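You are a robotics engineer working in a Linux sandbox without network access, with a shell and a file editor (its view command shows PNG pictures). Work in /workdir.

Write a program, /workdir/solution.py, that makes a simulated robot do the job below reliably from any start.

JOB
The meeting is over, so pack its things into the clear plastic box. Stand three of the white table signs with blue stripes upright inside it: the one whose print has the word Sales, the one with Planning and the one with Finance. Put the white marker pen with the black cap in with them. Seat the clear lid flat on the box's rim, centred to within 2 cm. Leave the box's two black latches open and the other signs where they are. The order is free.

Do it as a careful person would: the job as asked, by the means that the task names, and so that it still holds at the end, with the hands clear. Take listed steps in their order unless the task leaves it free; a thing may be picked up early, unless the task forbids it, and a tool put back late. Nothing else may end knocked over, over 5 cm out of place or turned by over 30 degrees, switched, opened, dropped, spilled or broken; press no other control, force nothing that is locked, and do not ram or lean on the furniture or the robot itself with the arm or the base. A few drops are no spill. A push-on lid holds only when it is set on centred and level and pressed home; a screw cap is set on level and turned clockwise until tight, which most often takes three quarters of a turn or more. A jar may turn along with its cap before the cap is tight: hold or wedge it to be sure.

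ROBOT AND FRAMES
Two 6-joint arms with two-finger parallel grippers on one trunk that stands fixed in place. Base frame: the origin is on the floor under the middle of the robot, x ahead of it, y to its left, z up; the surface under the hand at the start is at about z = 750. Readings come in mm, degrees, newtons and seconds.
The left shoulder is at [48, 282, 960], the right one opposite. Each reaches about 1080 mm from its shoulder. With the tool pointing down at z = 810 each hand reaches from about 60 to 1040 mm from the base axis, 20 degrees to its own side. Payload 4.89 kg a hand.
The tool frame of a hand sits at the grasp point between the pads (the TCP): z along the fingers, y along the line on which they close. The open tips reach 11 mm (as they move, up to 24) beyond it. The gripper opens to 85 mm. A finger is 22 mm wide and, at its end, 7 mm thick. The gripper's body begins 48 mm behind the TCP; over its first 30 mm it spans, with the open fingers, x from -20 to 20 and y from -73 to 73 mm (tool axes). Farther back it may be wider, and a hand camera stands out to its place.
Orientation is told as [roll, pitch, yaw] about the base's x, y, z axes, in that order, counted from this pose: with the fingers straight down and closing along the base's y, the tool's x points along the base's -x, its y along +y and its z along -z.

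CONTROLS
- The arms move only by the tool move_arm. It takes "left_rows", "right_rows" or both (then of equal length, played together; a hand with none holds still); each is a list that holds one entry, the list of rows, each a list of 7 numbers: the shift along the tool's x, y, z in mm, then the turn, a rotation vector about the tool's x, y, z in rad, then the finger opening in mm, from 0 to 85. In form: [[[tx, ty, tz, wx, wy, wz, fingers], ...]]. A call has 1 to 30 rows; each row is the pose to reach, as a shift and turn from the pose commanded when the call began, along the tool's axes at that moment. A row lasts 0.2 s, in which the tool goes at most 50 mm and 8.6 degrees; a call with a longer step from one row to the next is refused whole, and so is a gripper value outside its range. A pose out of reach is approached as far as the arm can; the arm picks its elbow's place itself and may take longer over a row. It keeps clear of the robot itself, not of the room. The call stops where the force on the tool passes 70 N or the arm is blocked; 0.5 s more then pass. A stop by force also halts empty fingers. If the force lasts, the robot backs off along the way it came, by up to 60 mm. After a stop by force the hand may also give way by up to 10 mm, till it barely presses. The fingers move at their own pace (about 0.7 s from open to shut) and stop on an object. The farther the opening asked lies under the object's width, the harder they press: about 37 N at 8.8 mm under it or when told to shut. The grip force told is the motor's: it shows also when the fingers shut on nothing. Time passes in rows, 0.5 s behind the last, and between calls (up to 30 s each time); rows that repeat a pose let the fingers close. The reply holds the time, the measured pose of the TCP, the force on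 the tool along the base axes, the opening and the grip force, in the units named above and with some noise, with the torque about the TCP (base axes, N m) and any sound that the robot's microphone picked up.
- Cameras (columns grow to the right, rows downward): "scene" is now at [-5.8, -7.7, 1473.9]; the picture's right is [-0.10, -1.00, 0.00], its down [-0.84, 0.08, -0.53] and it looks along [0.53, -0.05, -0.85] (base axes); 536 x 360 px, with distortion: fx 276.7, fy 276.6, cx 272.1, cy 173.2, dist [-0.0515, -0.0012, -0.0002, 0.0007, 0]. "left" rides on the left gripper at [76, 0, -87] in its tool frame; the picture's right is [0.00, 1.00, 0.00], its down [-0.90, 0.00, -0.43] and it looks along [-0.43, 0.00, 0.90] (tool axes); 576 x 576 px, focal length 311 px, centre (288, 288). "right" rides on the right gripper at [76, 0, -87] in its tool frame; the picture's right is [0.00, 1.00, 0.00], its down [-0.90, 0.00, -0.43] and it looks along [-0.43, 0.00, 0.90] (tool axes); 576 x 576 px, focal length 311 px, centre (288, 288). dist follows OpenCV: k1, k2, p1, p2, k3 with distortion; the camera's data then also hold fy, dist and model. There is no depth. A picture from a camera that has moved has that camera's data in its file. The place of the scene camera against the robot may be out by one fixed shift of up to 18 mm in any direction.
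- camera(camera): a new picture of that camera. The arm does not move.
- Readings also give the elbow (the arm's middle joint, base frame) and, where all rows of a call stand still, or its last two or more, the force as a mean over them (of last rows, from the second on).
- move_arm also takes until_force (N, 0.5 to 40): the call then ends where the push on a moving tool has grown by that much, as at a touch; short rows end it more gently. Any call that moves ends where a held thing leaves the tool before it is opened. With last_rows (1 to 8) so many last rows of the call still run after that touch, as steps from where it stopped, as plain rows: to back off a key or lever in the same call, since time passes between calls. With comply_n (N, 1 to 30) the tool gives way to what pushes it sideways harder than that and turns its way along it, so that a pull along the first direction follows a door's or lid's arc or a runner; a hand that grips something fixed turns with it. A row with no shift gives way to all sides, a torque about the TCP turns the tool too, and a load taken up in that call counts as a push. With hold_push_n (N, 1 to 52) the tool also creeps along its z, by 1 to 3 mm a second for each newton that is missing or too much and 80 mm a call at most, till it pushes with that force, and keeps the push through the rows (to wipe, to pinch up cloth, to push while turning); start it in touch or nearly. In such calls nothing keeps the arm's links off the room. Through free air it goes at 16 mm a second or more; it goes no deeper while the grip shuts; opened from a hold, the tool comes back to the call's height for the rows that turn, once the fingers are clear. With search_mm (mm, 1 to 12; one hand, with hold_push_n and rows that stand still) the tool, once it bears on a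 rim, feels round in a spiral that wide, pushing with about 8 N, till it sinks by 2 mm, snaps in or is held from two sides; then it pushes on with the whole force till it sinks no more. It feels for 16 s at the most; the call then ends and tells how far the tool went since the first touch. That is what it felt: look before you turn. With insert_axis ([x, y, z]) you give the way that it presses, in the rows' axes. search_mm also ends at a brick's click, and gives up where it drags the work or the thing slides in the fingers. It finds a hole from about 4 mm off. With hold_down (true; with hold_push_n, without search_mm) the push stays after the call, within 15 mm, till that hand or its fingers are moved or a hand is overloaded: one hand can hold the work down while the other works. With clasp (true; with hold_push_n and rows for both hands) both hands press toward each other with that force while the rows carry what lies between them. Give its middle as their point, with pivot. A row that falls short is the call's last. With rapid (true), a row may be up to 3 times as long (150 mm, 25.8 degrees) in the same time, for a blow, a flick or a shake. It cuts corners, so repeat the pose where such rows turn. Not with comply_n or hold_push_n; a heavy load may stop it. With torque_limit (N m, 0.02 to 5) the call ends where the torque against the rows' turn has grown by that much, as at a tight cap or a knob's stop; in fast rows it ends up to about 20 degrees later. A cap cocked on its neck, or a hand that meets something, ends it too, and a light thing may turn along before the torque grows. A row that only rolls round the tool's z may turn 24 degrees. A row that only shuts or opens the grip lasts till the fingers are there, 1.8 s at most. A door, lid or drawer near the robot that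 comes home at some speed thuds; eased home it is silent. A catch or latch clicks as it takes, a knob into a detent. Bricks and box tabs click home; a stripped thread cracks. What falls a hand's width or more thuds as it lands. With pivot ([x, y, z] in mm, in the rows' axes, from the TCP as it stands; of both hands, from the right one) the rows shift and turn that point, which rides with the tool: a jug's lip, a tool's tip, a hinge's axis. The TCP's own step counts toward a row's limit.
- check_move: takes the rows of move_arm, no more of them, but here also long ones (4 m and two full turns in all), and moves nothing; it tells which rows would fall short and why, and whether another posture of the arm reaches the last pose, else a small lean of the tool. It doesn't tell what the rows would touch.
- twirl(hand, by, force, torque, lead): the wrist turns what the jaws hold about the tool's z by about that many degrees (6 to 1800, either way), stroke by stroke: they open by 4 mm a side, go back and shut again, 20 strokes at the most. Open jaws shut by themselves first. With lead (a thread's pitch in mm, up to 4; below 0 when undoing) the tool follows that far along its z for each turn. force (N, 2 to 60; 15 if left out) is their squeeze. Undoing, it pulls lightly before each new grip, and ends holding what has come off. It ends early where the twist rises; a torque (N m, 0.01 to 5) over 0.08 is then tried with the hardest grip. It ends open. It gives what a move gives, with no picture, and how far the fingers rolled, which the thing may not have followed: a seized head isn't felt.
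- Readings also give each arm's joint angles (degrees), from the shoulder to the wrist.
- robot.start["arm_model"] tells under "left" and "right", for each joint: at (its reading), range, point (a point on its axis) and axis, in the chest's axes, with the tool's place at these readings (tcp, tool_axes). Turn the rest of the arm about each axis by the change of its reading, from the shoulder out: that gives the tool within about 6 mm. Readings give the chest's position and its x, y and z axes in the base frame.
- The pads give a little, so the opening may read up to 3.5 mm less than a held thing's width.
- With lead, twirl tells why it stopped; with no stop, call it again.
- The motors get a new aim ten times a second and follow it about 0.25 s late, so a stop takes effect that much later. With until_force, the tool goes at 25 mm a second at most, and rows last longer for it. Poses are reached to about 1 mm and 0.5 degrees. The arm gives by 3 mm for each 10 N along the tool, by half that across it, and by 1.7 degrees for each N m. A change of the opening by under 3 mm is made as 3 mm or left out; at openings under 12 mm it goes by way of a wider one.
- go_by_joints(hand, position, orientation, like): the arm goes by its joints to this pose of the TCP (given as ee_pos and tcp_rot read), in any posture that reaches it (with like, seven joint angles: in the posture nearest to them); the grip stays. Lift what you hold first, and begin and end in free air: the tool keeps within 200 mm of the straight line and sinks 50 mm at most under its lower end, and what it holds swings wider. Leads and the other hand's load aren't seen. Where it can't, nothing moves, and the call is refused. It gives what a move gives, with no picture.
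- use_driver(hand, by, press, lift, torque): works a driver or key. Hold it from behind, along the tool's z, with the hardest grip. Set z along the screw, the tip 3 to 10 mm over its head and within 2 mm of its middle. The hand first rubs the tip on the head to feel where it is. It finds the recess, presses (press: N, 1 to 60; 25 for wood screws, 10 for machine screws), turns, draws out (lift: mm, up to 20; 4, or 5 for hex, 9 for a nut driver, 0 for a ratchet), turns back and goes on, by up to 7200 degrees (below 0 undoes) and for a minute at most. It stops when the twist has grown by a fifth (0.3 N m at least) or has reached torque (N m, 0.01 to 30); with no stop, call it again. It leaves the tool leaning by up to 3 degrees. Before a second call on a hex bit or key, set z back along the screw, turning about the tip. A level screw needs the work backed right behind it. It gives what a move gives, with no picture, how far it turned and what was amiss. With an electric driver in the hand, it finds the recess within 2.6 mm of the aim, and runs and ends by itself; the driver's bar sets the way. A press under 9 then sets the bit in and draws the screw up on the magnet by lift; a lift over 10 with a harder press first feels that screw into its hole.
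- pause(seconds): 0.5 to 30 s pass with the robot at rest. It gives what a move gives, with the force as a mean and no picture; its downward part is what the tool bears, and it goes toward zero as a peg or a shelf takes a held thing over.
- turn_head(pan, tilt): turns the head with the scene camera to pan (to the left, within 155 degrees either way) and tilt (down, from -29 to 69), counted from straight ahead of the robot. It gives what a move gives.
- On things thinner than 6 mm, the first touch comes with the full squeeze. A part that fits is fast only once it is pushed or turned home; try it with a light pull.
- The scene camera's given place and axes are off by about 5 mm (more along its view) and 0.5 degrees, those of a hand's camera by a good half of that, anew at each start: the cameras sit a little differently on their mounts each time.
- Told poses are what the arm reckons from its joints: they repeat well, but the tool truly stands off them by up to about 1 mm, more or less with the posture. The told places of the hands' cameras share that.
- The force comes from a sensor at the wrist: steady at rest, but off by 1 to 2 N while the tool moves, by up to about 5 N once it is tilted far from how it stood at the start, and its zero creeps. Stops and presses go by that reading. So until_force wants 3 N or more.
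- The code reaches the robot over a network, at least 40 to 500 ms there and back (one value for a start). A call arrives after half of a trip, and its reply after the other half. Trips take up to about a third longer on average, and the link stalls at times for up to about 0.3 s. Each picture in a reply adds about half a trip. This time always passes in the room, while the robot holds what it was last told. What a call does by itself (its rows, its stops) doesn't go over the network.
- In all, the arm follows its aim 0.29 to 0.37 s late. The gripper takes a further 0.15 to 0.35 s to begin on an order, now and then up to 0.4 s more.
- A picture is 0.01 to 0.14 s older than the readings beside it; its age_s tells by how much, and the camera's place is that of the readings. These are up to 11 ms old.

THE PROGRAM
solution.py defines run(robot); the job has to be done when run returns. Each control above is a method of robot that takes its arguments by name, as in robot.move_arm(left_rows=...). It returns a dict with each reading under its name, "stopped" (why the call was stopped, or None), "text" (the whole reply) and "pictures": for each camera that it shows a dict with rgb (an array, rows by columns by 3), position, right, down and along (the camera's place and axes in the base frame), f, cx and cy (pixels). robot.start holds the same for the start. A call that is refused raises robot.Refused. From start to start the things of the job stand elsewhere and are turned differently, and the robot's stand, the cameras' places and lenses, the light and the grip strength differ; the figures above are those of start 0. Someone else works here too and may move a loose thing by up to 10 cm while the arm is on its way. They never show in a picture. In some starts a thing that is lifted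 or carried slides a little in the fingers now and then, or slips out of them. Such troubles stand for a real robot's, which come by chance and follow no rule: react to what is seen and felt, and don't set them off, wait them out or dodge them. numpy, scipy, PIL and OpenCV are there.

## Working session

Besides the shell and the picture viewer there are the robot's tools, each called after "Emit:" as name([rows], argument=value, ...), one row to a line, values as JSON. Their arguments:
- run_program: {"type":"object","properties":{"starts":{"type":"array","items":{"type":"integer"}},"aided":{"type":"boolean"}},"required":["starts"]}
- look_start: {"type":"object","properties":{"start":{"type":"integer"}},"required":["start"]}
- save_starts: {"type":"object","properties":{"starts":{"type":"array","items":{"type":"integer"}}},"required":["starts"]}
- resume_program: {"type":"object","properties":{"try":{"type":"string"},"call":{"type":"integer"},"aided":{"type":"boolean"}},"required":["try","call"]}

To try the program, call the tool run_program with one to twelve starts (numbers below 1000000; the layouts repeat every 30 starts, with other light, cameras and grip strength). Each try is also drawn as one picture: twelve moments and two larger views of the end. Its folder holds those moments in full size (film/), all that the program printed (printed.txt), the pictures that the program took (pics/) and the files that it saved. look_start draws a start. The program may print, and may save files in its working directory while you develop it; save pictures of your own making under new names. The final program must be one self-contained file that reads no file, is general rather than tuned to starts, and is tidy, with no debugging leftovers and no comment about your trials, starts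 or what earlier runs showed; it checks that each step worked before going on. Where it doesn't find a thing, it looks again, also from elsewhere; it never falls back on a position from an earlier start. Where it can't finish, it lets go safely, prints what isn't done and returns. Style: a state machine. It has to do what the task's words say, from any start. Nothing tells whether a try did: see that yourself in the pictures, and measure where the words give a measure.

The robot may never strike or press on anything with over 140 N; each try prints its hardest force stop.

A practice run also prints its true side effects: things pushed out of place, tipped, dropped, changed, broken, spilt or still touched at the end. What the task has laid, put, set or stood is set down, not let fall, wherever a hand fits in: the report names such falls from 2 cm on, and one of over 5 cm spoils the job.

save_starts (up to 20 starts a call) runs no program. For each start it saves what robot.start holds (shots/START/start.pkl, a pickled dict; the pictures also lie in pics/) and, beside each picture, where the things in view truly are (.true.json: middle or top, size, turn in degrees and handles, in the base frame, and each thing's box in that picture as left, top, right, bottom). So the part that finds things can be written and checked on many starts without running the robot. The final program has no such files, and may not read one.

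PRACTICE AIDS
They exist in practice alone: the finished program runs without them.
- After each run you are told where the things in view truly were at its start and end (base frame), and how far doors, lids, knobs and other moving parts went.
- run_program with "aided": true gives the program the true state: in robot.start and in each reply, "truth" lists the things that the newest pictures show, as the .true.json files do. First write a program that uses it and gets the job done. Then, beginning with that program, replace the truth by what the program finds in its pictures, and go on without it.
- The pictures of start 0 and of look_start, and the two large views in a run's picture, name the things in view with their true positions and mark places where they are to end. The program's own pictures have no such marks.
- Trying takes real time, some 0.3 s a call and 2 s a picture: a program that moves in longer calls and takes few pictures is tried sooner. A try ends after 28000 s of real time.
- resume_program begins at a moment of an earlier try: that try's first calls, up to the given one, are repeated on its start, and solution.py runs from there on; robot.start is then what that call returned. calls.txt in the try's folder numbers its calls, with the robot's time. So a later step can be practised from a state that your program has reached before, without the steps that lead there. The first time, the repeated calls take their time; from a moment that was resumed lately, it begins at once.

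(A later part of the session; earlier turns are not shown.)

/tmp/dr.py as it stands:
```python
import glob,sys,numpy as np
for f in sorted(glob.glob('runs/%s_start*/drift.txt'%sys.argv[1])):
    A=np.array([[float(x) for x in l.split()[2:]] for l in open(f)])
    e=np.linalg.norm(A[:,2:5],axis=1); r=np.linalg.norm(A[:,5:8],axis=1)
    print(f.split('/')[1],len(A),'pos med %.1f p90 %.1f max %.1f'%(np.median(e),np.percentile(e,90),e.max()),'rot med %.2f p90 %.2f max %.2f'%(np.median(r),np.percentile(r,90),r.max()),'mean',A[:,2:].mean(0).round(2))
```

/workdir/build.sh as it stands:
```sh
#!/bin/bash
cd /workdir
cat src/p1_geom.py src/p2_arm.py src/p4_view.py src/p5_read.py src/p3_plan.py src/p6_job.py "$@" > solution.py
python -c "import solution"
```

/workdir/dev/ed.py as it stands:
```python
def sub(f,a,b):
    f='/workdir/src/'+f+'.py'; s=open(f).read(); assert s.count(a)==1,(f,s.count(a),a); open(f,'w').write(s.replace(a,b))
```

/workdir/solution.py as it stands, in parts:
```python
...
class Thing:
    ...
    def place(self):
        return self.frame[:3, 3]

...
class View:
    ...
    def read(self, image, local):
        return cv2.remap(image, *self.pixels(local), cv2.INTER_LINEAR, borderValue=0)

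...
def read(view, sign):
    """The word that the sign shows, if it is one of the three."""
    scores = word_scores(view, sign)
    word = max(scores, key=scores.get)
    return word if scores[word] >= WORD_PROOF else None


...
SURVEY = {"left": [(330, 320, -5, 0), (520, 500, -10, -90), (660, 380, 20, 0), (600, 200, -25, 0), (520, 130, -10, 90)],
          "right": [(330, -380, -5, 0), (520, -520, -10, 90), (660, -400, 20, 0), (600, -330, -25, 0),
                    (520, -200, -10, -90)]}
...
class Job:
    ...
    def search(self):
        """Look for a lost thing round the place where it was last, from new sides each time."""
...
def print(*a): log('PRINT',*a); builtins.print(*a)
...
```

```bash
cd /workdir && cat src/p4_view.py
```

```text
# ---------------------------------------------------------------- pictures


def blurred(image, sigma):
    return cv2.GaussianBlur(image, (0, 0), sigma) if sigma > 0.3 else image


def ramp(value, low, high):
    return np.clip((value - low) / (high - low), 0, 1)


def contrast(image, sigma, scale):
    return np.tanh((image - blurred(image, sigma)) / scale)


def marks(xs, ys, zs, weight):
    """A grid of points that share a weight."""
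    return lattice(xs, ys, zs, weight / (len(xs) * len(ys) * len(zs)))


def rings(half, profile):
    """Weighted points on rings, each given by its inset from an outline, its corner radius, height and weight."""
    out = []
    for inset, corner, z, weight in profile:
        points = round_rectangle(half[0] - inset, half[1] - inset, corner, 12)[0]
        out.append(np.c_[points, np.tile([z, weight / len(points)], (len(points), 1))])
    return np.concatenate(out)


def pad_edges():
    """Light and dark points beside the edges of both open pads, in the tool frame."""
    pad, edges = np.linspace(-20, 8, 12), []
    for side in (-1, 1):
        for xs, y, zs, weight in (([-10], 42.8, pad, 0.1), (np.linspace(-7, 7, 8), 42.8, [11.9], 0.1),
                                  ([11], 44.4, pad, -0.1), ([11], 49.0, pad[:6], 0.05)):
            edges += [marks(xs, [side * (y - 0.7)], zs, weight), marks(xs, [side * (y + 0.7)], zs, -weight)]
    return np.concatenate(edges)


def sign_pattern():
    stripes, paper, parts = [14, 93, 100], [24, 36, 70, 84], []
    for side in (-1, 1):
        half, end, beyond = side * np.linspace(5, 95, 13), [side * 94], [side * 103]
        parts += [("violet", np.r_[marks(half, [0], stripes, 0.5), marks(half, [0], [30, 78, 114], -0.5),
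                                   marks(end, [0], stripes, 0.15), marks(beyond, [0], stripes, -0.15)]),
                  ("light", np.r_[marks(half, [0], paper, 0.5), marks(half, [0], stripes, -0.5),
                                  marks(end, [0], paper, 0.15), marks(beyond, [0], paper, -0.15)])]
    return parts


def pen_pattern():
    """Both sides of the barrel, its two ends, and the cap, beside which a shadow may lie."""
    body, cap, across, axis = np.linspace(-63, 17, 13), np.linspace(26, 62, 7), [-5, 0, 5], [PEN_RADIUS]
    parts = [np.r_[marks(body, [0, side * 6], axis, 0.9), marks(body, [side * 13], axis, -0.9)] for side in (-1, 1)]
    parts += [np.r_[marks([-63], across, axis, 0.7), marks([-71], across, axis, -0.7)],
              np.r_[marks([17], across, axis, 0.5), marks([25], across, axis, -0.5)]]
    return [("white", part) for part in parts] + [
        ("light", np.r_[marks(cap, [-6, -2, 2, 6], axis, -0.9), marks(cap, [-14, 14], axis, 0.9)])]


def outline_pattern():
    """The four sides of the lid, hazy within and clear without."""
    points, normals = round_rectangle(*LID_HALF, 35, 36)
    inner, outer = (np.c_[points + beyond * normals, np.tile([8, weight], (len(points), 1))]
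                    for beyond, weight in ((-7, 2 / len(points)), (9, -2 / len(points))))
    return [np.r_[pair] for pair in zip(np.array_split(inner, 4), np.array_split(outer, 4))]


def screen_pattern():
    along = np.linspace(-360, 360, 40)
    edges = [marks(along, [0], [SCREEN_LOW + 4, SCREEN_TOP - 4], 1),
             marks(along, [0], [SCREEN_LOW - 4, SCREEN_TOP + 4], -1)]
    for z in np.linspace(SCREEN_LOW + 10, SCREEN_TOP - 20, 12):
        end = 404 - (z - SCREEN_LOW) / 6
        edges += [marks([4 - end, end - 4], [0], [z], 0.05), marks([-4 - end, end + 4], [0], [z], -0.05)]
    return [("pink", np.concatenate(edges))]


# A pattern is a list of parts. Each part names a cue and the points (x, y, z, weight) at which
# that cue is expected to be high (weight above zero) or low.
PATTERNS = {
    "box": [("line", rings(RIM_HALF, [
        (38, 15, 2, 0.2), (30, 22, 2, -0.08), (46, 12, 2, -0.08), (59, 15, 2, 0.14), (17.5, 26, 112, 0.16),
        (2, 36, 130, 0.12), (4, 35, 142, 0.14), (-2, 39, 142, -0.08)]))],
    "lid": [("line", rings(LID_HALF, [
        (-4, 40, 12, -0.16), (1.5, 35, 11, 0.2), (18.5, 28, 14, -0.08), (24, 26, 14, 0.14),
        (29, 24, 3.5, 0.18), (35, 20, 4, -0.08), (51, 14, 4.5, 0.16)]))],
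    "outline": [("haze", part) for part in outline_pattern()],
    "sign": sign_pattern(), "pen": pen_pattern(), "screen": screen_pattern(), "hand": [("grey", pad_edges())]}


# The cues by which things are found, from the logarithms of red, green and blue.
CUES = {
    "grey": lambda r, g, b: r + g + b,
    "line": lambda r, g, b: contrast(blurred(b - 0.5 * r, 0.6), 3, 0.025),
    "haze": lambda r, g, b: contrast(blurred(b - 0.5 * r, 1.5), 14, 0.05),
    "violet": lambda r, g, b: contrast(blurred(r - 2 * g + b, 0.8), 8, 0.2),
    "light": lambda r, g, b: contrast((r + g + b) / 3, 8, 0.3),
    "white": lambda r, g, b: contrast(
        cv2.morphologyEx((4 * b + g - 2 * r) / 3, cv2.MORPH_OPEN, np.ones((5, 5))), 14, 0.5),
    "pink": lambda r, g, b: ramp(blurred(r - 2 * g + b, 1.5), 0.0, 0.07) * ramp(r - b, 0.05, 0.2)}


@functools.lru_cache(56)
def cue_map(view, cue, sigma):
    return blurred(cue_map(view, cue, 0), sigma) if sigma else view.cue(cue) * view.free


class View:
    """A picture with its camera, and the part of it that is free to be used."""

    def __init__(self, picture, arm, with_hand=False):
        self.arm = arm
        self.told = camera_frame(picture)
        self.focal = picture["f"]
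        self.centre = np.array([picture["cx"], picture["cy"]]) - 0.5
        self.rgb = picture["rgb"]
        self.free = np.ones(self.rgb.shape[:2], np.float32)
        if not with_hand:
            hand = np.r_[hand_balls(arm.width, arm.mount[:3, 3])[:-2], finger_balls(arm.width)]
            self.hide(apply(inverse(arm.mount @ arm.lens_error), hand[:, :3]), hand[:, 3] + 3)

    @property
    def frame(self):
        return self.told @ self.arm.lens_error

    @property
    def eye(self):
        return self.frame[:3, 3]

    def pixels(self, local):
        """Columns and rows of points that are given in the camera's frame."""
        scale = self.focal / np.maximum(local[..., 2], 1e-3)
        return (np.float32(np.clip(local[..., 0] * scale + self.centre[0], -3000, 3000)),
                np.float32(np.clip(local[..., 1] * scale + self.centre[1], -3000, 3000)))

    def hide(self, centres, radii):
        """Blank the part of the picture that these balls cover."""
        rows, columns = np.mgrid[1:self.free.shape[0]:3, 1:self.free.shape[1]:3]
        rays = np.dstack([columns - self.centre[0], rows - self.centre[1], np.full(rows.shape, self.focal)])
        rays /= np.linalg.norm(rays, axis=2, keepdims=True)
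        tangents = np.sqrt(np.maximum((centres ** 2).sum(1) - radii ** 2, 0))
        clear = [(row @ centres.T < tangents).all(1) for row in rays]
        self.free *= cv2.resize(np.float32(clear), self.free.shape[::-1])

    def without(self, signs):
        """A copy of the view in which the printed faces of these signs are blanked."""
        view = copy.copy(self)
        view.free = self.free.copy()
        for sign in signs:
            face = lattice(np.linspace(-SIGN_HALF, SIGN_HALF, 9), [0], np.linspace(8, SIGN_TOP + 2, 5), 0)
            local = apply(inverse(self.frame) @ sign.frame, face[:, :3])
            local = local[local[:, 2] > 30]
            if len(local):
                cv2.fillConvexPoly(view.free, cv2.convexHull(np.int32(np.c_[self.pixels(local)].round())), 0)
        view.free = cv2.erode(view.free, np.ones((3, 3)))
        return view

    def cue(self, name):
        return CUES[name](*cv2.split(np.log(blurred(np.float32(self.rgb), 0.6) + 10)))

    def map(self, cue, sigma):
        """The cue smoothed by so many pixels, zero where the picture is blanked."""
        return cue_map(self, cue, min(round(2 * sigma) / 2, 8))

    def read(self, image, local):
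        return cv2.remap(image, *self.pixels(local), cv2.INTER_LINEAR, borderValue=0)

    def scale(self, point):
        """Pixels to the millimetre at this point."""
        return self.focal / max(np.linalg.norm(point - self.eye), 100)

    def match(self, kind, local_frames, sigma):
        """How well each part of the kind's pattern fits at each of these frames, given in the camera's frame."""
        turns, places = local_frames[:, :3, :3].transpose(0, 2, 1), local_frames[:, None, :3, 3]
        return np.array([self.read(self.map(cue, sigma), points[:, :3] @ turns + places) @ points[:, 3]
                         for cue, points in PATTERNS[kind]])

    def evidence(self, thing):
        return self.match(thing.kind, (inverse(self.frame) @ thing.frame)[None], 0)[:, 0]

    def shares(self, thing):
        """How much of each part of the thing's pattern lies in the picture."""
        frame = inverse(self.frame) @ thing.frame
        return np.array([np.average(self.read(self.free, apply(frame, points[:, :3])[None])[0],
                                    weights=np.abs(points[:, 3])) for _, points in PATTERNS[thing.kind]])

    def legibility(self, sign):
        return legibility(self.eye, sign) * self.focal


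def legibility(eye, sign):
    """The angle in radians under which a millimetre up the sign's face is seen."""
    eye = apply(inverse(sign.frame), eye) - [0, 0, SIGN_TOP / 2]
    return abs(eye[1]) / (eye @ eye)


# ---------------------------------------------------------------- finding things

FLAT, FREE = (0, 1, 5), (0, 1, 2, 3, 4, 5)
LENS_TURN = 0.12
YAW_STEP = {"box": 2, "lid": 2, "sign": 4, "pen": 8, "screen": 1}
PROOF = {"box": 0.42, "lid": 0.38, "sign": 0.33, "pen": 0.3, "screen": 0.8}


def nudges(steps, degrees):
    """Frames for small steps: three shifts in mm, three turns in units of so many degrees."""
    frames = np.tile(np.eye(4), (len(steps), 1, 1))
    frames[:, :3, :3] = Rotation.from_rotvec(steps[:, 3:] * degrees, degrees=True).as_matrix()
    frames[:, :3, 3] = steps[:, :3]
    return frames


def sightings(views, things):
    return [(view, thing) for thing in things for view in views if view.shares(thing).mean() > 0.05]


def fit(pairs, things, blurs, freedom=FLAT, arms=()):
    """Move the things to where their patterns fit best in the views paired with them, from coarse to fine.

    For the arms that are given, the error of the camera's place is fitted along with them.
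    """
    probes = np.r_[np.zeros((1, 6)), 0.25 * np.eye(6), -0.25 * np.eye(6)]
    movers = [*things, *arms]
    mask = np.array([np.isin(range(6), freedom)] * len(things) + [np.ones(6)] * len(arms))
    spring = np.array([np.zeros(6)] * len(things) + [[0.001, 0.001, 0.0003, 0.004, 0.004, 0.004]] * len(arms))

    def placed(mover, step):
        if mover in arms:
            return nudges(step + probes, LENS_TURN)
        centre = shift(*mover.middle)
        return centre @ nudges(step + probes, 50 / EXTENTS[mover.kind]) @ inverse(centre) @ mover.frame

    def cost(flat, blur):
        steps = flat.reshape(-1, 6)
        frames = {mover: placed(mover, step) for mover, step in zip(movers, steps)}
        total, slope = np.sum(spring * steps ** 2), 2 * spring * steps
        for view, thing in pairs:
            cameras = inverse(view.told @ frames.get(view.arm, view.arm.lens_error[None]))
            own = frames.get(thing, thing.frame[None])
            scores = view.match(thing.kind, np.r_[cameras[0] @ own, cameras[1:] @ own[0]],
                                blur * view.scale(thing.middle)).mean(0)
            total -= scores[0]
            changes = scores[1:].reshape(-1, 2, 6)
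            for mover, (more, less) in zip([m for m in (thing, view.arm) if m in frames], changes):
                slope[movers.index(mover)] -= 2 * (more - less)
        return 30 * total, 30 * (slope * mask).ravel()

    flat = np.array([np.zeros(6)] * len(things) + [arm.lens_steps for arm in arms]).ravel()
    for blur in blurs:
        flat = optimize.minimize(cost, flat, (blur,), "L-BFGS-B", jac=True,
                                 options={"maxiter": 30, "maxfun": 45, "ftol": 1e-5}).x
    for mover, step in zip(movers, flat.reshape(-1, 6)):
        if mover in arms:
            mover.lens_steps, mover.lens_error = step, placed(mover, step)[0]
        else:
            mover.frame = placed(mover, step)[0]


def calibrate(arm, pictures):
    """Find the error of the camera's place from the open pads, which stand out in the mean of its pictures."""
    view = View(dict(pictures[0], rgb=np.mean([picture["rgb"] for picture in pictures], 0)), arm, with_hand=True)
    hand = Thing("hand", view.told @ inverse(arm.mount))
    steps = np.array([(x, y, z, 0, 0, 0) for x in np.arange(-7, 7.1) for y in np.arange(-7, 7.1)
                      for z in np.arange(-14, 14.1, 2)])
    arm.lens_steps = steps[np.argmax(view.match("hand", inverse(arm.mount @ nudges(steps, LENS_TURN)), 2)[0])]
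    fit([(view, hand)], [], (0.5, 0.2), arms=[arm])
    return view, hand


def agreement(parts):
    """One score for the parts of a pattern, in which the weakest counts most."""
    return 0.3 * np.mean(parts, 0) + 0.7 * np.min(parts, 0)


def sweep(views, kind, rest, region, count, cell=4.0):
    """The best places in the region (x from, x to, y from, y to) for a thing that rests in this attitude."""
    parts = [(cue, apply(rest, points[:, :3]), points[:, 3]) for cue, points in PATTERNS[kind]]
    rim = int(max(np.hypot(*places[:, :2].T).max() for _, places, _ in parts) / cell) + 2
    xs, ys = (np.arange(low - rim * cell, high + rim * cell, cell) for low, high in (region[:2], region[2:]))
    grid = np.stack(np.meshgrid(xs, ys, 0.0, indexing="ij"), -1)[:, :, 0].astype(np.float32)
    shape = [fft.next_fast_len(len(steps), True) for steps in (xs, ys)]

    @functools.cache
    def layer(cue, z):
        """The spectrum of the cue as the views show it on a level plane."""
        image = 0
        for view in views:
            local = (grid + np.float32([0, 0, z] - view.eye)) @ np.float32(view.frame[:3, :3])
            image = image + view.read(view.map(cue, 0.45 * cell * view.focal / max(view.eye[2] - z, 100)), local)
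        return fft.rfft2(image, shape)

    def correlate(cue, places, weights):
        levels, total = np.round(places[:, 2] / 6), 0
        for level in np.unique(levels):
            chosen, kernel = levels == level, np.zeros(shape, np.float32)
            np.add.at(kernel, tuple(-np.round(places[chosen, :2].T / cell).astype(int)), weights[chosen])
            total = total + layer(cue, round(places[chosen, 2].mean())) * fft.rfft2(kernel)
        return fft.irfft2(total, shape)[rim:len(xs) - rim, rim:len(ys) - rim]

    yaws = range(0, 360 if kind == "pen" or lean(rest) > 1 else 180, YAW_STEP[kind])
    best, best_yaw = -np.inf, 0
    for yaw in range(80, 101) if kind == "screen" else yaws:
        score = agreement([correlate(cue, apply(turn("z", yaw), places), weights) for cue, places, weights in parts])
        best, best_yaw = np.maximum(best, score), np.where(score > best, yaw, best_yaw)
    peaks = np.argwhere(best == ndimage.maximum_filter(best, int(36 / cell)))
    peaks = peaks[np.argsort(-best[tuple(peaks.T)])[:count]]
    return [Thing(kind, standing(xs[i + rim], ys[j + rim], best_yaw[i, j], 0) @ rest) for i, j in peaks]


def strength(views, thing):
    """How well the thing is seen at its frame. What the views cannot show of it counts as nearly proven."""
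    shown = sum(view.shares(thing) * (min(1.0, view.legibility(thing) / 0.4) if thing.kind == "sign" else 1)
                for view in views)
    unseen = np.maximum(0, 1 - shown)
    evidence = sum(view.evidence(thing) for view in views) + 0.75 * PROOF[thing.kind] * unseen
    return float(agreement(evidence / (shown + unseen)))


def support(views, thing):
    return float(agreement(sum(view.evidence(thing) for view in views)))


def displacement(a, b):
    """How far the points of one thing lie at most from those of another of its kind."""
    return float(spatial.KDTree(a.points()).query(b.points())[0].max())


def settle(views, thing):
    """Fit the thing as it rests. If the lid fits clearly better tilted or raised, take that instead."""
    pairs = sightings(views, [thing])
    fit(pairs, [thing], (2.5, 0.8))
    if thing.kind == "lid":
        free = Thing("lid", thing.frame)
        fit([(view, free) for view, _ in pairs], [free], (4, 1.5, 0.5), FREE)
        change = displacement(Thing("lid", attitude(free.frame)), Thing("lid", attitude(thing.frame)))
        if change > 5 and free.lowest > DESK - 10 and support(views, free) > 1.1 * support(views, thing):
            thing.frame = free.frame


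def spot(views, kind, rests, region, known=(), count=2):
    """Things of this kind that the views show in the region, other than the known ones; the surest first."""
    def fresh(thing, others):
        return all(other.distance(thing.middle[None])[0] > 14 for other in others if other.kind == kind)

    found = []
    for rest in rests:
        for thing in [t for t in sweep(views, kind, rest, region, count + 2 * len(known)) if fresh(t, known)][:count]:
            settle(views, thing)
            found.append(thing)
    kept = []
    for thing in sorted(found, key=lambda thing: -support(views, thing)):
        if fresh(thing, [*known, *kept]):
            kept.append(thing)
    return kept


def spread(count, *ranges):
    """For each range so many values, that together fill the ranges evenly."""
    steps = np.sqrt([2, 3, 5, 7, 11, 13])
    return [low + (high - low) * (np.arange(count) * step % 1) for (low, high), step in zip(ranges, steps)]


def leaning_lids(box, count=200000):
    """Frames, spread evenly, of a lid that stands on the desk with its edge and leans on the box."""
    bearing, slope, spin, aside, slack = spread(count, (0, 360), (18, 42), (0, 180), (-260, 260), (-25, 15))

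    def reach(half, angle):
        return np.abs(np.c_[np.cos(np.radians(angle)), np.sin(np.radians(angle))]) @ np.subtract(half, 35) + 35

    height = reach(LID_HALF, spin) * np.sin(np.radians(slope))
    out = reach(RIM_HALF, bearing) + (BOX_RIM - height) / np.tan(np.radians(slope)) + slack
    frames = np.tile(np.eye(4), (count, 1, 1))
    frames[:, :3, :3] = Rotation.from_euler("ZYZ", np.c_[bearing, slope, spin], degrees=True).as_matrix()
    frames[:, :3, 3] = Rotation.from_euler("z", bearing[:, None], degrees=True).apply(np.c_[out, aside, height])
    return box.frame @ frames


def tumbled_signs(views, region, count=100000):
    """Frames of a sign in any attitude that has a stripe where two or more of the views show violet."""
    grid = np.float32(np.mgrid[region[0]:region[1]:5, region[2]:region[3]:5, DESK + 3:DESK + 230:5])
    grid = np.moveaxis(grid, 0, -1).reshape(-1, grid.shape[-1], 3)
    violet = np.sort([view.read(view.map("violet", 1.5), (grid - np.float32(view.eye)) @ np.float32(view.frame[:3, :3]))
                      for view in views], 0)
    points = grid.reshape(-1, 3)[np.argsort(-(violet[-2] + 0.5 * violet[:-2].clip(0).sum(0)).ravel())[:3000]]
    random = np.random.default_rng(0)
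    a, b = points[random.integers(len(points), size=(2, 4 * count))]
    length = np.linalg.norm(b - a, axis=1, keepdims=True)
    chosen = np.flatnonzero((length > 90) & (length < 2 * SIGN_HALF))[:count]
    a, b, length = a[chosen], b[chosen], length[chosen]
    x = (b - a) / length
    y = np.cross(x, random.normal(size=x.shape))
    y /= np.linalg.norm(y, axis=1, keepdims=True)
    z = np.cross(x, y)
    along = random.uniform(-1, 1, length.shape) * (SIGN_HALF - length / 2)
    frames = np.tile(np.eye(4), (len(x), 1, 1))
    frames[:, :3] = np.stack([x, y, z, (a + b) / 2 + along * x - random.choice([14, 96.5], length.shape) * z], 2)
    return frames


def upended(views, sign):
    """The sign with its top and its foot changed over, which looks much the same."""
    other = Thing("sign", sign.frame @ shift(z=SIGN_TOP + 3.5) @ turn("x", 180))
    fit(sightings(views, [other]), [other], (1.5, 0.5), FREE if len(views) > 1 else FLAT)
    return other


def sift(views, kind, pattern, frames, count=6):
    """Narrow many frames down to a few things: keep those that fit best, scatter more round them, and so on."""
    if not len(frames):
        return []
    random, middle, centre = np.random.default_rng(0), frames[:, :3, 3].mean(0), shift(z=HEIGHTS[kind] / 2)
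    for keep, scatter in ((400, 8), (150, 6), (80, 4), (40, 3), (25, 2), (count, 0)):
        scores = np.concatenate([
            agreement(sum(view.match(pattern, inverse(view.frame) @ part, 0.6 * scatter * view.scale(middle))
                          for view in views)) for part in np.array_split(frames, 1 + len(frames) // 3000)])
        frames = frames[np.argsort(-scores)[:20 * keep]]
        cells = np.round(np.c_[frames[:, :3, 3], EXTENTS[kind] * frames[:, :3, 0],
                               HEIGHTS[kind] * frames[:, :3, 2]] / 30)
        frames = frames[np.sort(np.unique(cells, axis=0, return_index=True)[1])[:keep]]
        if scatter:
            steps = np.r_[np.zeros((1, 6)), random.normal(0, scatter, (12000 // keep, 6))]
            changes = centre @ nudges(steps, 60 / EXTENTS[kind]) @ inverse(centre)
            frames = (frames[:, None] @ changes).reshape(-1, 4, 4)
    things = [Thing(kind, frame) for frame in frames]
    for thing in things:
        fit(sightings(views, [thing]), [thing], (1.5, 0.5), FREE)
    return things


def distinct(views, found, known):
    """Those of the found signs whose support does not come from the pixels of known or surer ones."""
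    kept = []
    for sign in found:
        rest = [view.without([*known, *kept]) for view in views]
        if support(rest, sign) > 0.25 and strength(views, sign) > 0.22:
            kept.append(sign)
    return kept


def attitude(frame):
    """The frame without its level place and its heading."""
    return turn("z", -heading(frame)) @ shift(*-frame[:2, 3]) @ frame


def around(thing, radius):
    x, y = thing.place[:2]
    return x - radius, x + radius, y - radius, y + radius


def fallen_rests(kind):
    """The common attitudes in which a thing comes to rest after a fall."""
    desk = shift(z=DESK)
    if kind == "sign":
        return [desk, desk @ tipped(SIGN_LYING)]
    if kind == "lid":
        perched = shift(z=DESK + LID_SEAT + 7)
        return [desk, shift(z=DESK + LID_SEAT), shift(z=DESK + BOX_RIM + 4),
                perched @ turn("x", 3), perched @ turn("y", 2.5)]
    return [desk]
```

```bash
cd /workdir && grep -n "INSPECT lid\|SEARCH lid" runs/040_start81/log.txt | cut -c1-90 | awk '{k=$6" "$7; split($6,a,"("); if (NR==1 || (a[2]-x)^2+($7-y)^2>36) print; x=a[2]; y=$7}'; grep -E "sight #" runs/04[45]_start*/log.txt | awk '{for(i=1;i<=NF;i++) if($i=="moved" && $(i+1)>12) print}' | cut -c1-170; grep -E "sight #.* NO " runs/04[45]_start*/log.txt | cut -c1-150
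```

```text
47:#113-118 t240 cpu1.0 INSPECT lid (452 -280 750 h8 l0.0) doubt=0 lost=0 done=0 err [-0.5
312:#539-544 t1098 cpu1.0 INSPECT lid (465 -323 750 h9 l0.0) doubt=0 lost=0 done=0 err [0.
runs/045_start88/log.txt:    sight #39  ok str 0.59 share 1.00 moved 12.8 leg 0.71 [0.65 0.62 0.69] (653 599 750 h104 l0.0)
runs/045_start87/log.txt:    sight #147 Planning NO str 0.31 share 0.64 moved 0.0 leg 0.27 [0.72 0.82 0.68] 
runs/045_start92/log.txt:    sight #93 Sales NO str 0.33 share 0.50 moved 0.0 leg 0.27 [0.68 0.62 0.56] 
```

```bash
cd /workdir && sed -n 120,320p runs/040_start81/log.txt | grep -E "INSPECT (box|lid)|PLAN|Setback|move_arm" | grep -v "takes 3" | cut -c1-150 | head -50; python /tmp/dr.py 045
```

```text
      #230 move_arm [494.1, 502.8, 919.6] w 0.0 F [1.2, 0.5, 0.2] stopped in row 11 (left hand): the held thing left the tool; the comma {'heard': 'th
PRINT Setback in SET_DOWN: the pen slipped out of the fingers
#245-248 t472 cpu0.7 INSPECT box (548 212 750 h89 l0.0) doubt=0 lost=0 done=0 err [-0.6, -1.8, -2.0] yaw-0.2 truetilt 0 
#259-259 t491 cpu1.0 PLAN Sales ('right', [800.0, -267.0, 850.0, -38.0, -0.0, 90.0], '', 'box', '(548 177 754 h89 l0.0)', 4) ->APPROACH
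      #265 move_arm [783.3, -265.1, 867.9] w 24.5 F [0.1, -1.1, -0.3] stopped in row 30 (right hand): the force on the tool changed by as mu 
PRINT Setback in APPROACH: the fingers met something before they were round the Sales
#267-270 t513 cpu1.0 INSPECT lid (452 -280 750 h8 l0.0) doubt=0 lost=0 done=0 err [-0.6, -0.9, 0.0] yaw+0.2 truetilt 0 
#276-276 t522 cpu0.3 PLAN Planning ('right', [580.0, -583.0, 842.0, 0.0, -0.0, 56.0], '', 'box', '(548 177 754 h89 l0.0)', 2) ->APPROACH
      #284 move_arm [579.4, -583.2, 983.0] w 0.0 F [-0.4, 0.2, -0.8] stopped in row 9 (right hand): the held thing left the tool; the comma 
PRINT Setback in TAKE: the Planning slipped out of the fingers
#299-302 t577 cpu0.7 INSPECT lid (452 -280 750 h8 l0.0) doubt=0 lost=0 done=0 err [-0.5, -1.2, 0.0] yaw+0.3 truetilt 0 
#305-305 t581 cpu2.4 PLAN Planning ('right', [621.0, -613.0, 808.0, 13.0, -0.0, 56.0], 'foot', 'DESK', '(591 -581 750 h150 l0.0)', 4) ->APPROACH
      #320 move_arm [605.3, -556.0, 778.4] w 4.5 F [0.9, 2.1, 0.8] stopped in row 9 (right hand): the force on the tool changed by as muc 
#332-332 t649 cpu1.4 PLAN Finance ('left', [327.0, 33.0, 842.0, 0.0, -15.0, 77.0], '', 'box', '(549 247 754 h89 l0.0)', 5) ->APPROACH
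      #352 move_arm [337.5, -12.3, 847.2] w 4.0 F [-0.4, 0.5, -1.4] stopped in row 6 (left hand): the force on the tool changed by as much 
#354-357 t705 cpu0.8 INSPECT box (548 212 750 h89 l0.0) doubt=0 lost=0 done=0 err [-0.7, -1.7, -2.0] yaw-0.2 truetilt 0 
#365-365 t719 cpu0.9 PLAN Sales ('right', [800.0, -266.0, 850.0, 38.0, 0.0, -90.0], '', 'box', '(548 177 754 h89 l0.0)', 4) ->APPROACH
      #386 move_arm [687.6, -100.1, 856.3] w 4.0 F [-0.5, 1.1, 0.2] stopped in row 6 (right hand): the force on the tool changed by as muc 
#388-393 t784 cpu0.8 INSPECT box (549 212 750 h89 l0.0) doubt=0 lost=0 done=0 err [-0.4, -1.8, -2.0] yaw-0.2 truetilt 0 
#399-399 t793 cpu1.9 PLAN Finance ('left', [338.0, 19.0, 842.0, 0.0, -15.0, 90.0], '', 'box', '(548 177 754 h89 l0.0)', 4) ->APPROACH
      #419 move_arm [341.1, 16.1, 843.7] w 4.0 F [-0.2, 0.0, 0.4] stopped in row 9 (left hand): the force on the tool changed by as much 
#421-424 t848 cpu0.8 INSPECT box (549 212 750 h89 l0.0) doubt=0 lost=0 done=0 err [-0.3, -1.9, -2.0] yaw-0.1 truetilt 0 
#433-433 t862 cpu0.5 PLAN Sales ('right', [688.0, -102.0, 842.0, 0.0, -0.0, 120.0], '', 'box', '(548 177 754 h89 l0.0)', 2) ->APPROACH
      #455 move_arm [689.4, -101.5, 842.7] w 4.0 F [-0.1, 0.8, 0.0] stopped in row 8 (right hand): the force on the tool changed by as muc 
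#457-462 t928 cpu0.7 INSPECT box (548 212 750 h89 l0.0) doubt=0 lost=0 done=0 err [-0.6, -1.9, -2.0] yaw-0.2 truetilt 0 
#473-473 t946 cpu0.3 PLAN Planning ('right', [595.0, -576.0, 842.0, 0.0, -0.0, -31.0], '', 'box', '(548 177 754 h89 l0.0)', 2) ->APPROACH
      #494 move_arm [592.3, -581.9, 852.8] w 4.0 F [-0.2, 1.2, -1.4] stopped in row 14 (right hand): the force on the tool changed by as mu 
#496-502 t1014 cpu0.8 INSPECT box (549 212 750 h89 l0.0) doubt=0 lost=0 done=0 err [0.3, -1.9, -2.0] yaw-0.1 truetilt 0 
#515-515 t1037 cpu1.9 PLAN Finance ('left', [342.0, -14.0, 842.0, 0.0, -0.0, 91.0], '', 'box', '(549 177 754 h89 l0.0)', 4) ->APPROACH
      #534 move_arm [335.6, -10.8, 870.2] w 4.0 F [-0.5, -0.6, -1.4] stopped in row 11 (left hand): the force on the tool changed by as muc 
#536-539 t1089 cpu0.9 INSPECT box (548 212 750 h89 l0.0) doubt=0 lost=0 done=0 err [-0.6, -1.8, -2.0] yaw-0.2 truetilt 0 
#539-544 t1098 cpu1.0 INSPECT lid (465 -323 750 h9 l0.0) doubt=0 lost=0 done=0 err [0.1, -0.6, 0.0] yaw-0.1 truetilt 0 
#553-553 t1111 cpu0.5 PLAN Sales ('right', [689.0, -100.0, 842.0, 0.0, -0.0, 120.0], '', 'box', '(548 177 754 h89 l0.0)', 2) ->APPROACH
045_start83 83 pos med 0.7 p90 1.1 max 3.0 rot med 0.22 p90 0.36 max 0.51 mean [-0.   -0.03 -0.01 -0.04 -0.01 -0.03]
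045_start84 86 pos med 0.8 p90 1.4 max 3.1 rot med 0.22 p90 0.38 max 0.71 mean [ 0.01 -0.02  0.08 -0.02  0.01  0.02]
045_start85 82 pos med 0.6 p90 1.2 max 2.4 rot med 0.22 p90 0.38 max 0.51 mean [ 0.02 -0.03 -0.09  0.02 -0.01 -0.02]
045_start86 84 pos med 0.7 p90 1.2 max 3.2 rot med 0.23 p90 0.37 max 0.54 mean [ 0.01 -0.02 -0.01  0.    0.01  0.02]
045_start87 83 pos med 0.7 p90 1.1 max 2.1 rot med 0.22 p90 0.42 max 0.62 mean [-0.01  0.01 -0.02 -0.    0.02  0.  ]
045_start88 97 pos med 0.7 p90 1.2 max 2.9 rot med 0.24 p90 0.38 max 0.59 mean [ 0.02 -0.01 -0.02 -0.03 -0.01 -0.03]
045_start89 84 pos med 0.7 p90 1.3 max 2.5 rot med 0.24 p90 0.38 max 0.61 mean [-0.07 -0.03 -0.03  0.03  0.02 -0.02]
045_start90 84 pos med 0.7 p90 1.2 max 3.0 rot med 0.22 p90 0.41 max 0.53 mean [-0.    0.01  0.05 -0.02 -0.    0.  ]
045_start91 86 pos med 0.7 p90 1.4 max 8.1 rot med 0.22 p90 0.41 max 1.00 mean [ 0.01  0.05  0.14 -0.03 -0.04  0.01]
045_start92 87 pos med 0.7 p90 1.1 max 4.2 rot med 0.22 p90 0.35 max 0.47 mean [-0.05 -0.   -0.04  0.01 -0.01  0.01]
045_start93 133 pos med 0.8 p90 1.3 max 3.2 rot med 0.24 p90 0.41 max 0.61 mean [-0.05 -0.03  0.03 -0.02 -0.01  0.02]
045_start94 82 pos med 0.7 p90 1.3 max 2.0 rot med 0.23 p90 0.42 max 0.55 mean [-0.05  0.03 -0.01  0.01  0.    0.03]
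```

```bash
cd /workdir && ./build.sh && wc solution.py && awk 'length>120' solution.py; python -m pyflakes solution.py 2>&1 | head; python - <<'EOF'
import ast,re,collections
src=open('/workdir/solution.py').read()
t=ast.parse(src)
words=collections.Counter(re.findall(r'[A-Za-z_]\w*',src))
names=set()
for n in ast.walk(t):
    if isinstance(n,(ast.FunctionDef,ast.ClassDef)): names.add(n.name)
    elif isinstance(n,ast.Name) and isinstance(n.ctx,ast.Store): names.add(n.id)
    elif isinstance(n,ast.Attribute) and isinstance(n.ctx,ast.Store): names.add(n.attr)
    elif isinstance(n,ast.alias): names.add(n.asname or n.name)
    elif isinstance(n,ast.arg): names.add(n.arg)
print('once:',[n for n in names if words[n]==1])
print([l for l in src.split('\n') if re.search(r'open\(|truth|pickle|print\(|trial|start \d|debug',l)])
EOF
grep -n -B3 -A1 "^# -----" solution.py | grep -v "^--$" | cut -c1-80 | head -50
```

```text
 1924 10963 92215 solution.py
python3.13: No module named pyflakes
once: ['set_down', 'survey', 'carry', 'search', 'inspect', 'recover', 'finish', 'choose']
['                print(f"Setback in {state.name}: {setback}")', '        print("Not done: " + "; ".join(left) + "." if left else "All is packed and the lid is seated.")']
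15-from scipy import fft, ndimage, optimize, spatial
16-from scipy.spatial.transform import Rotation
17-
18:# ---------------------------------------------------------------- sizes of t
19-
33-SHELF_PLACE, SHELF_RADIUS, SHELF_TOP = (-507.0, -16.0), 100.0, 155.0
34-DESK_LOW, DESK_HIGH = (-760.0, 0.0), (700.0, 585.0)
35-
36:# ---------------------------------------------------------------- frames and
37-
288-        distance[near] = SOLIDS[self.kind](local[near])
289-        return distance
290-
291:# ---------------------------------------------------------------- arms
292-
489-    def picture(self):
490-        return self.link.call("camera", camera=self.name)["pictures"][self.n
491-
492:# ---------------------------------------------------------------- pictures
493-
686-    return abs(eye[1]) / (eye @ eye)
687-
688-
689:# ---------------------------------------------------------------- finding t
690-
951-    return [desk]
952-
953-
954:# ---------------------------------------------------------------- reading t
955-
1030-    return word if scores[word] >= WORD_PROOF else None
1031-
1032-
1033:# ---------------------------------------------------------------- planning
1034-
1366-        return plan.exit is not None
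1367-
1368-
1369:# ---------------------------------------------------------------- the job
1370-
```

```bash
cd /workdir && sed -i '1i\\' src/p2_arm.py && sed -i '1i\\' src/p4_view.py && cat > /tmp/e5.py <<'EOF'
from ed import sub
sub('p1_geom', '''Lengths are in mm and angles''', '''The job is a state machine (class Job). SURVEY finds the things with the hands' cameras.
CHOOSE picks the next one; INSPECT confirms its place and reads it, SEARCH looks for it
if it is gone. PLAN, APPROACH, TAKE, CARRY and SET_DOWN move it, and it counts as done
once INSPECT has seen it in its place. Any step that fails leads to RECOVER.

Lengths are in mm and angles''')
EOF
./py /tmp/e5.py; ./build.sh && head -14 solution.py && tail -4 solution.py && grep -n -B3 "^# -----.*\(arms\|pictures\)" solution.py | cut -c1-60; md5sum solution.py; cp solution.py /tmp/final_a.py
```

```text
"""Pack three named table signs and a marker pen into the clear box and seat its lid.

The job is a state machine (class Job). SURVEY finds the things with the hands' cameras.
CHOOSE picks the next one; INSPECT confirms its place and reads it, SEARCH looks for it
if it is gone. PLAN, APPROACH, TAKE, CARRY and SET_DOWN move it, and it counts as done
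once INSPECT has seen it in its place. Any step that fails leads to RECOVER.

Lengths are in mm and angles in degrees, in the robot's base frame. A pose is
[x, y, z, roll, pitch, yaw] of a hand; a frame is a 4 x 4 matrix.
"""
import contextlib
import copy
import enum
import functools


def run(robot):
    Job(robot).run()
294-        return distance
295-
296-
297:# ------------------------------------------------------
--
496-        return self.link.call("camera", camera=self.name
497-
498-
499:# ------------------------------------------------------
79d53d20743b45cabab6afc4be199df4  solution.py
```

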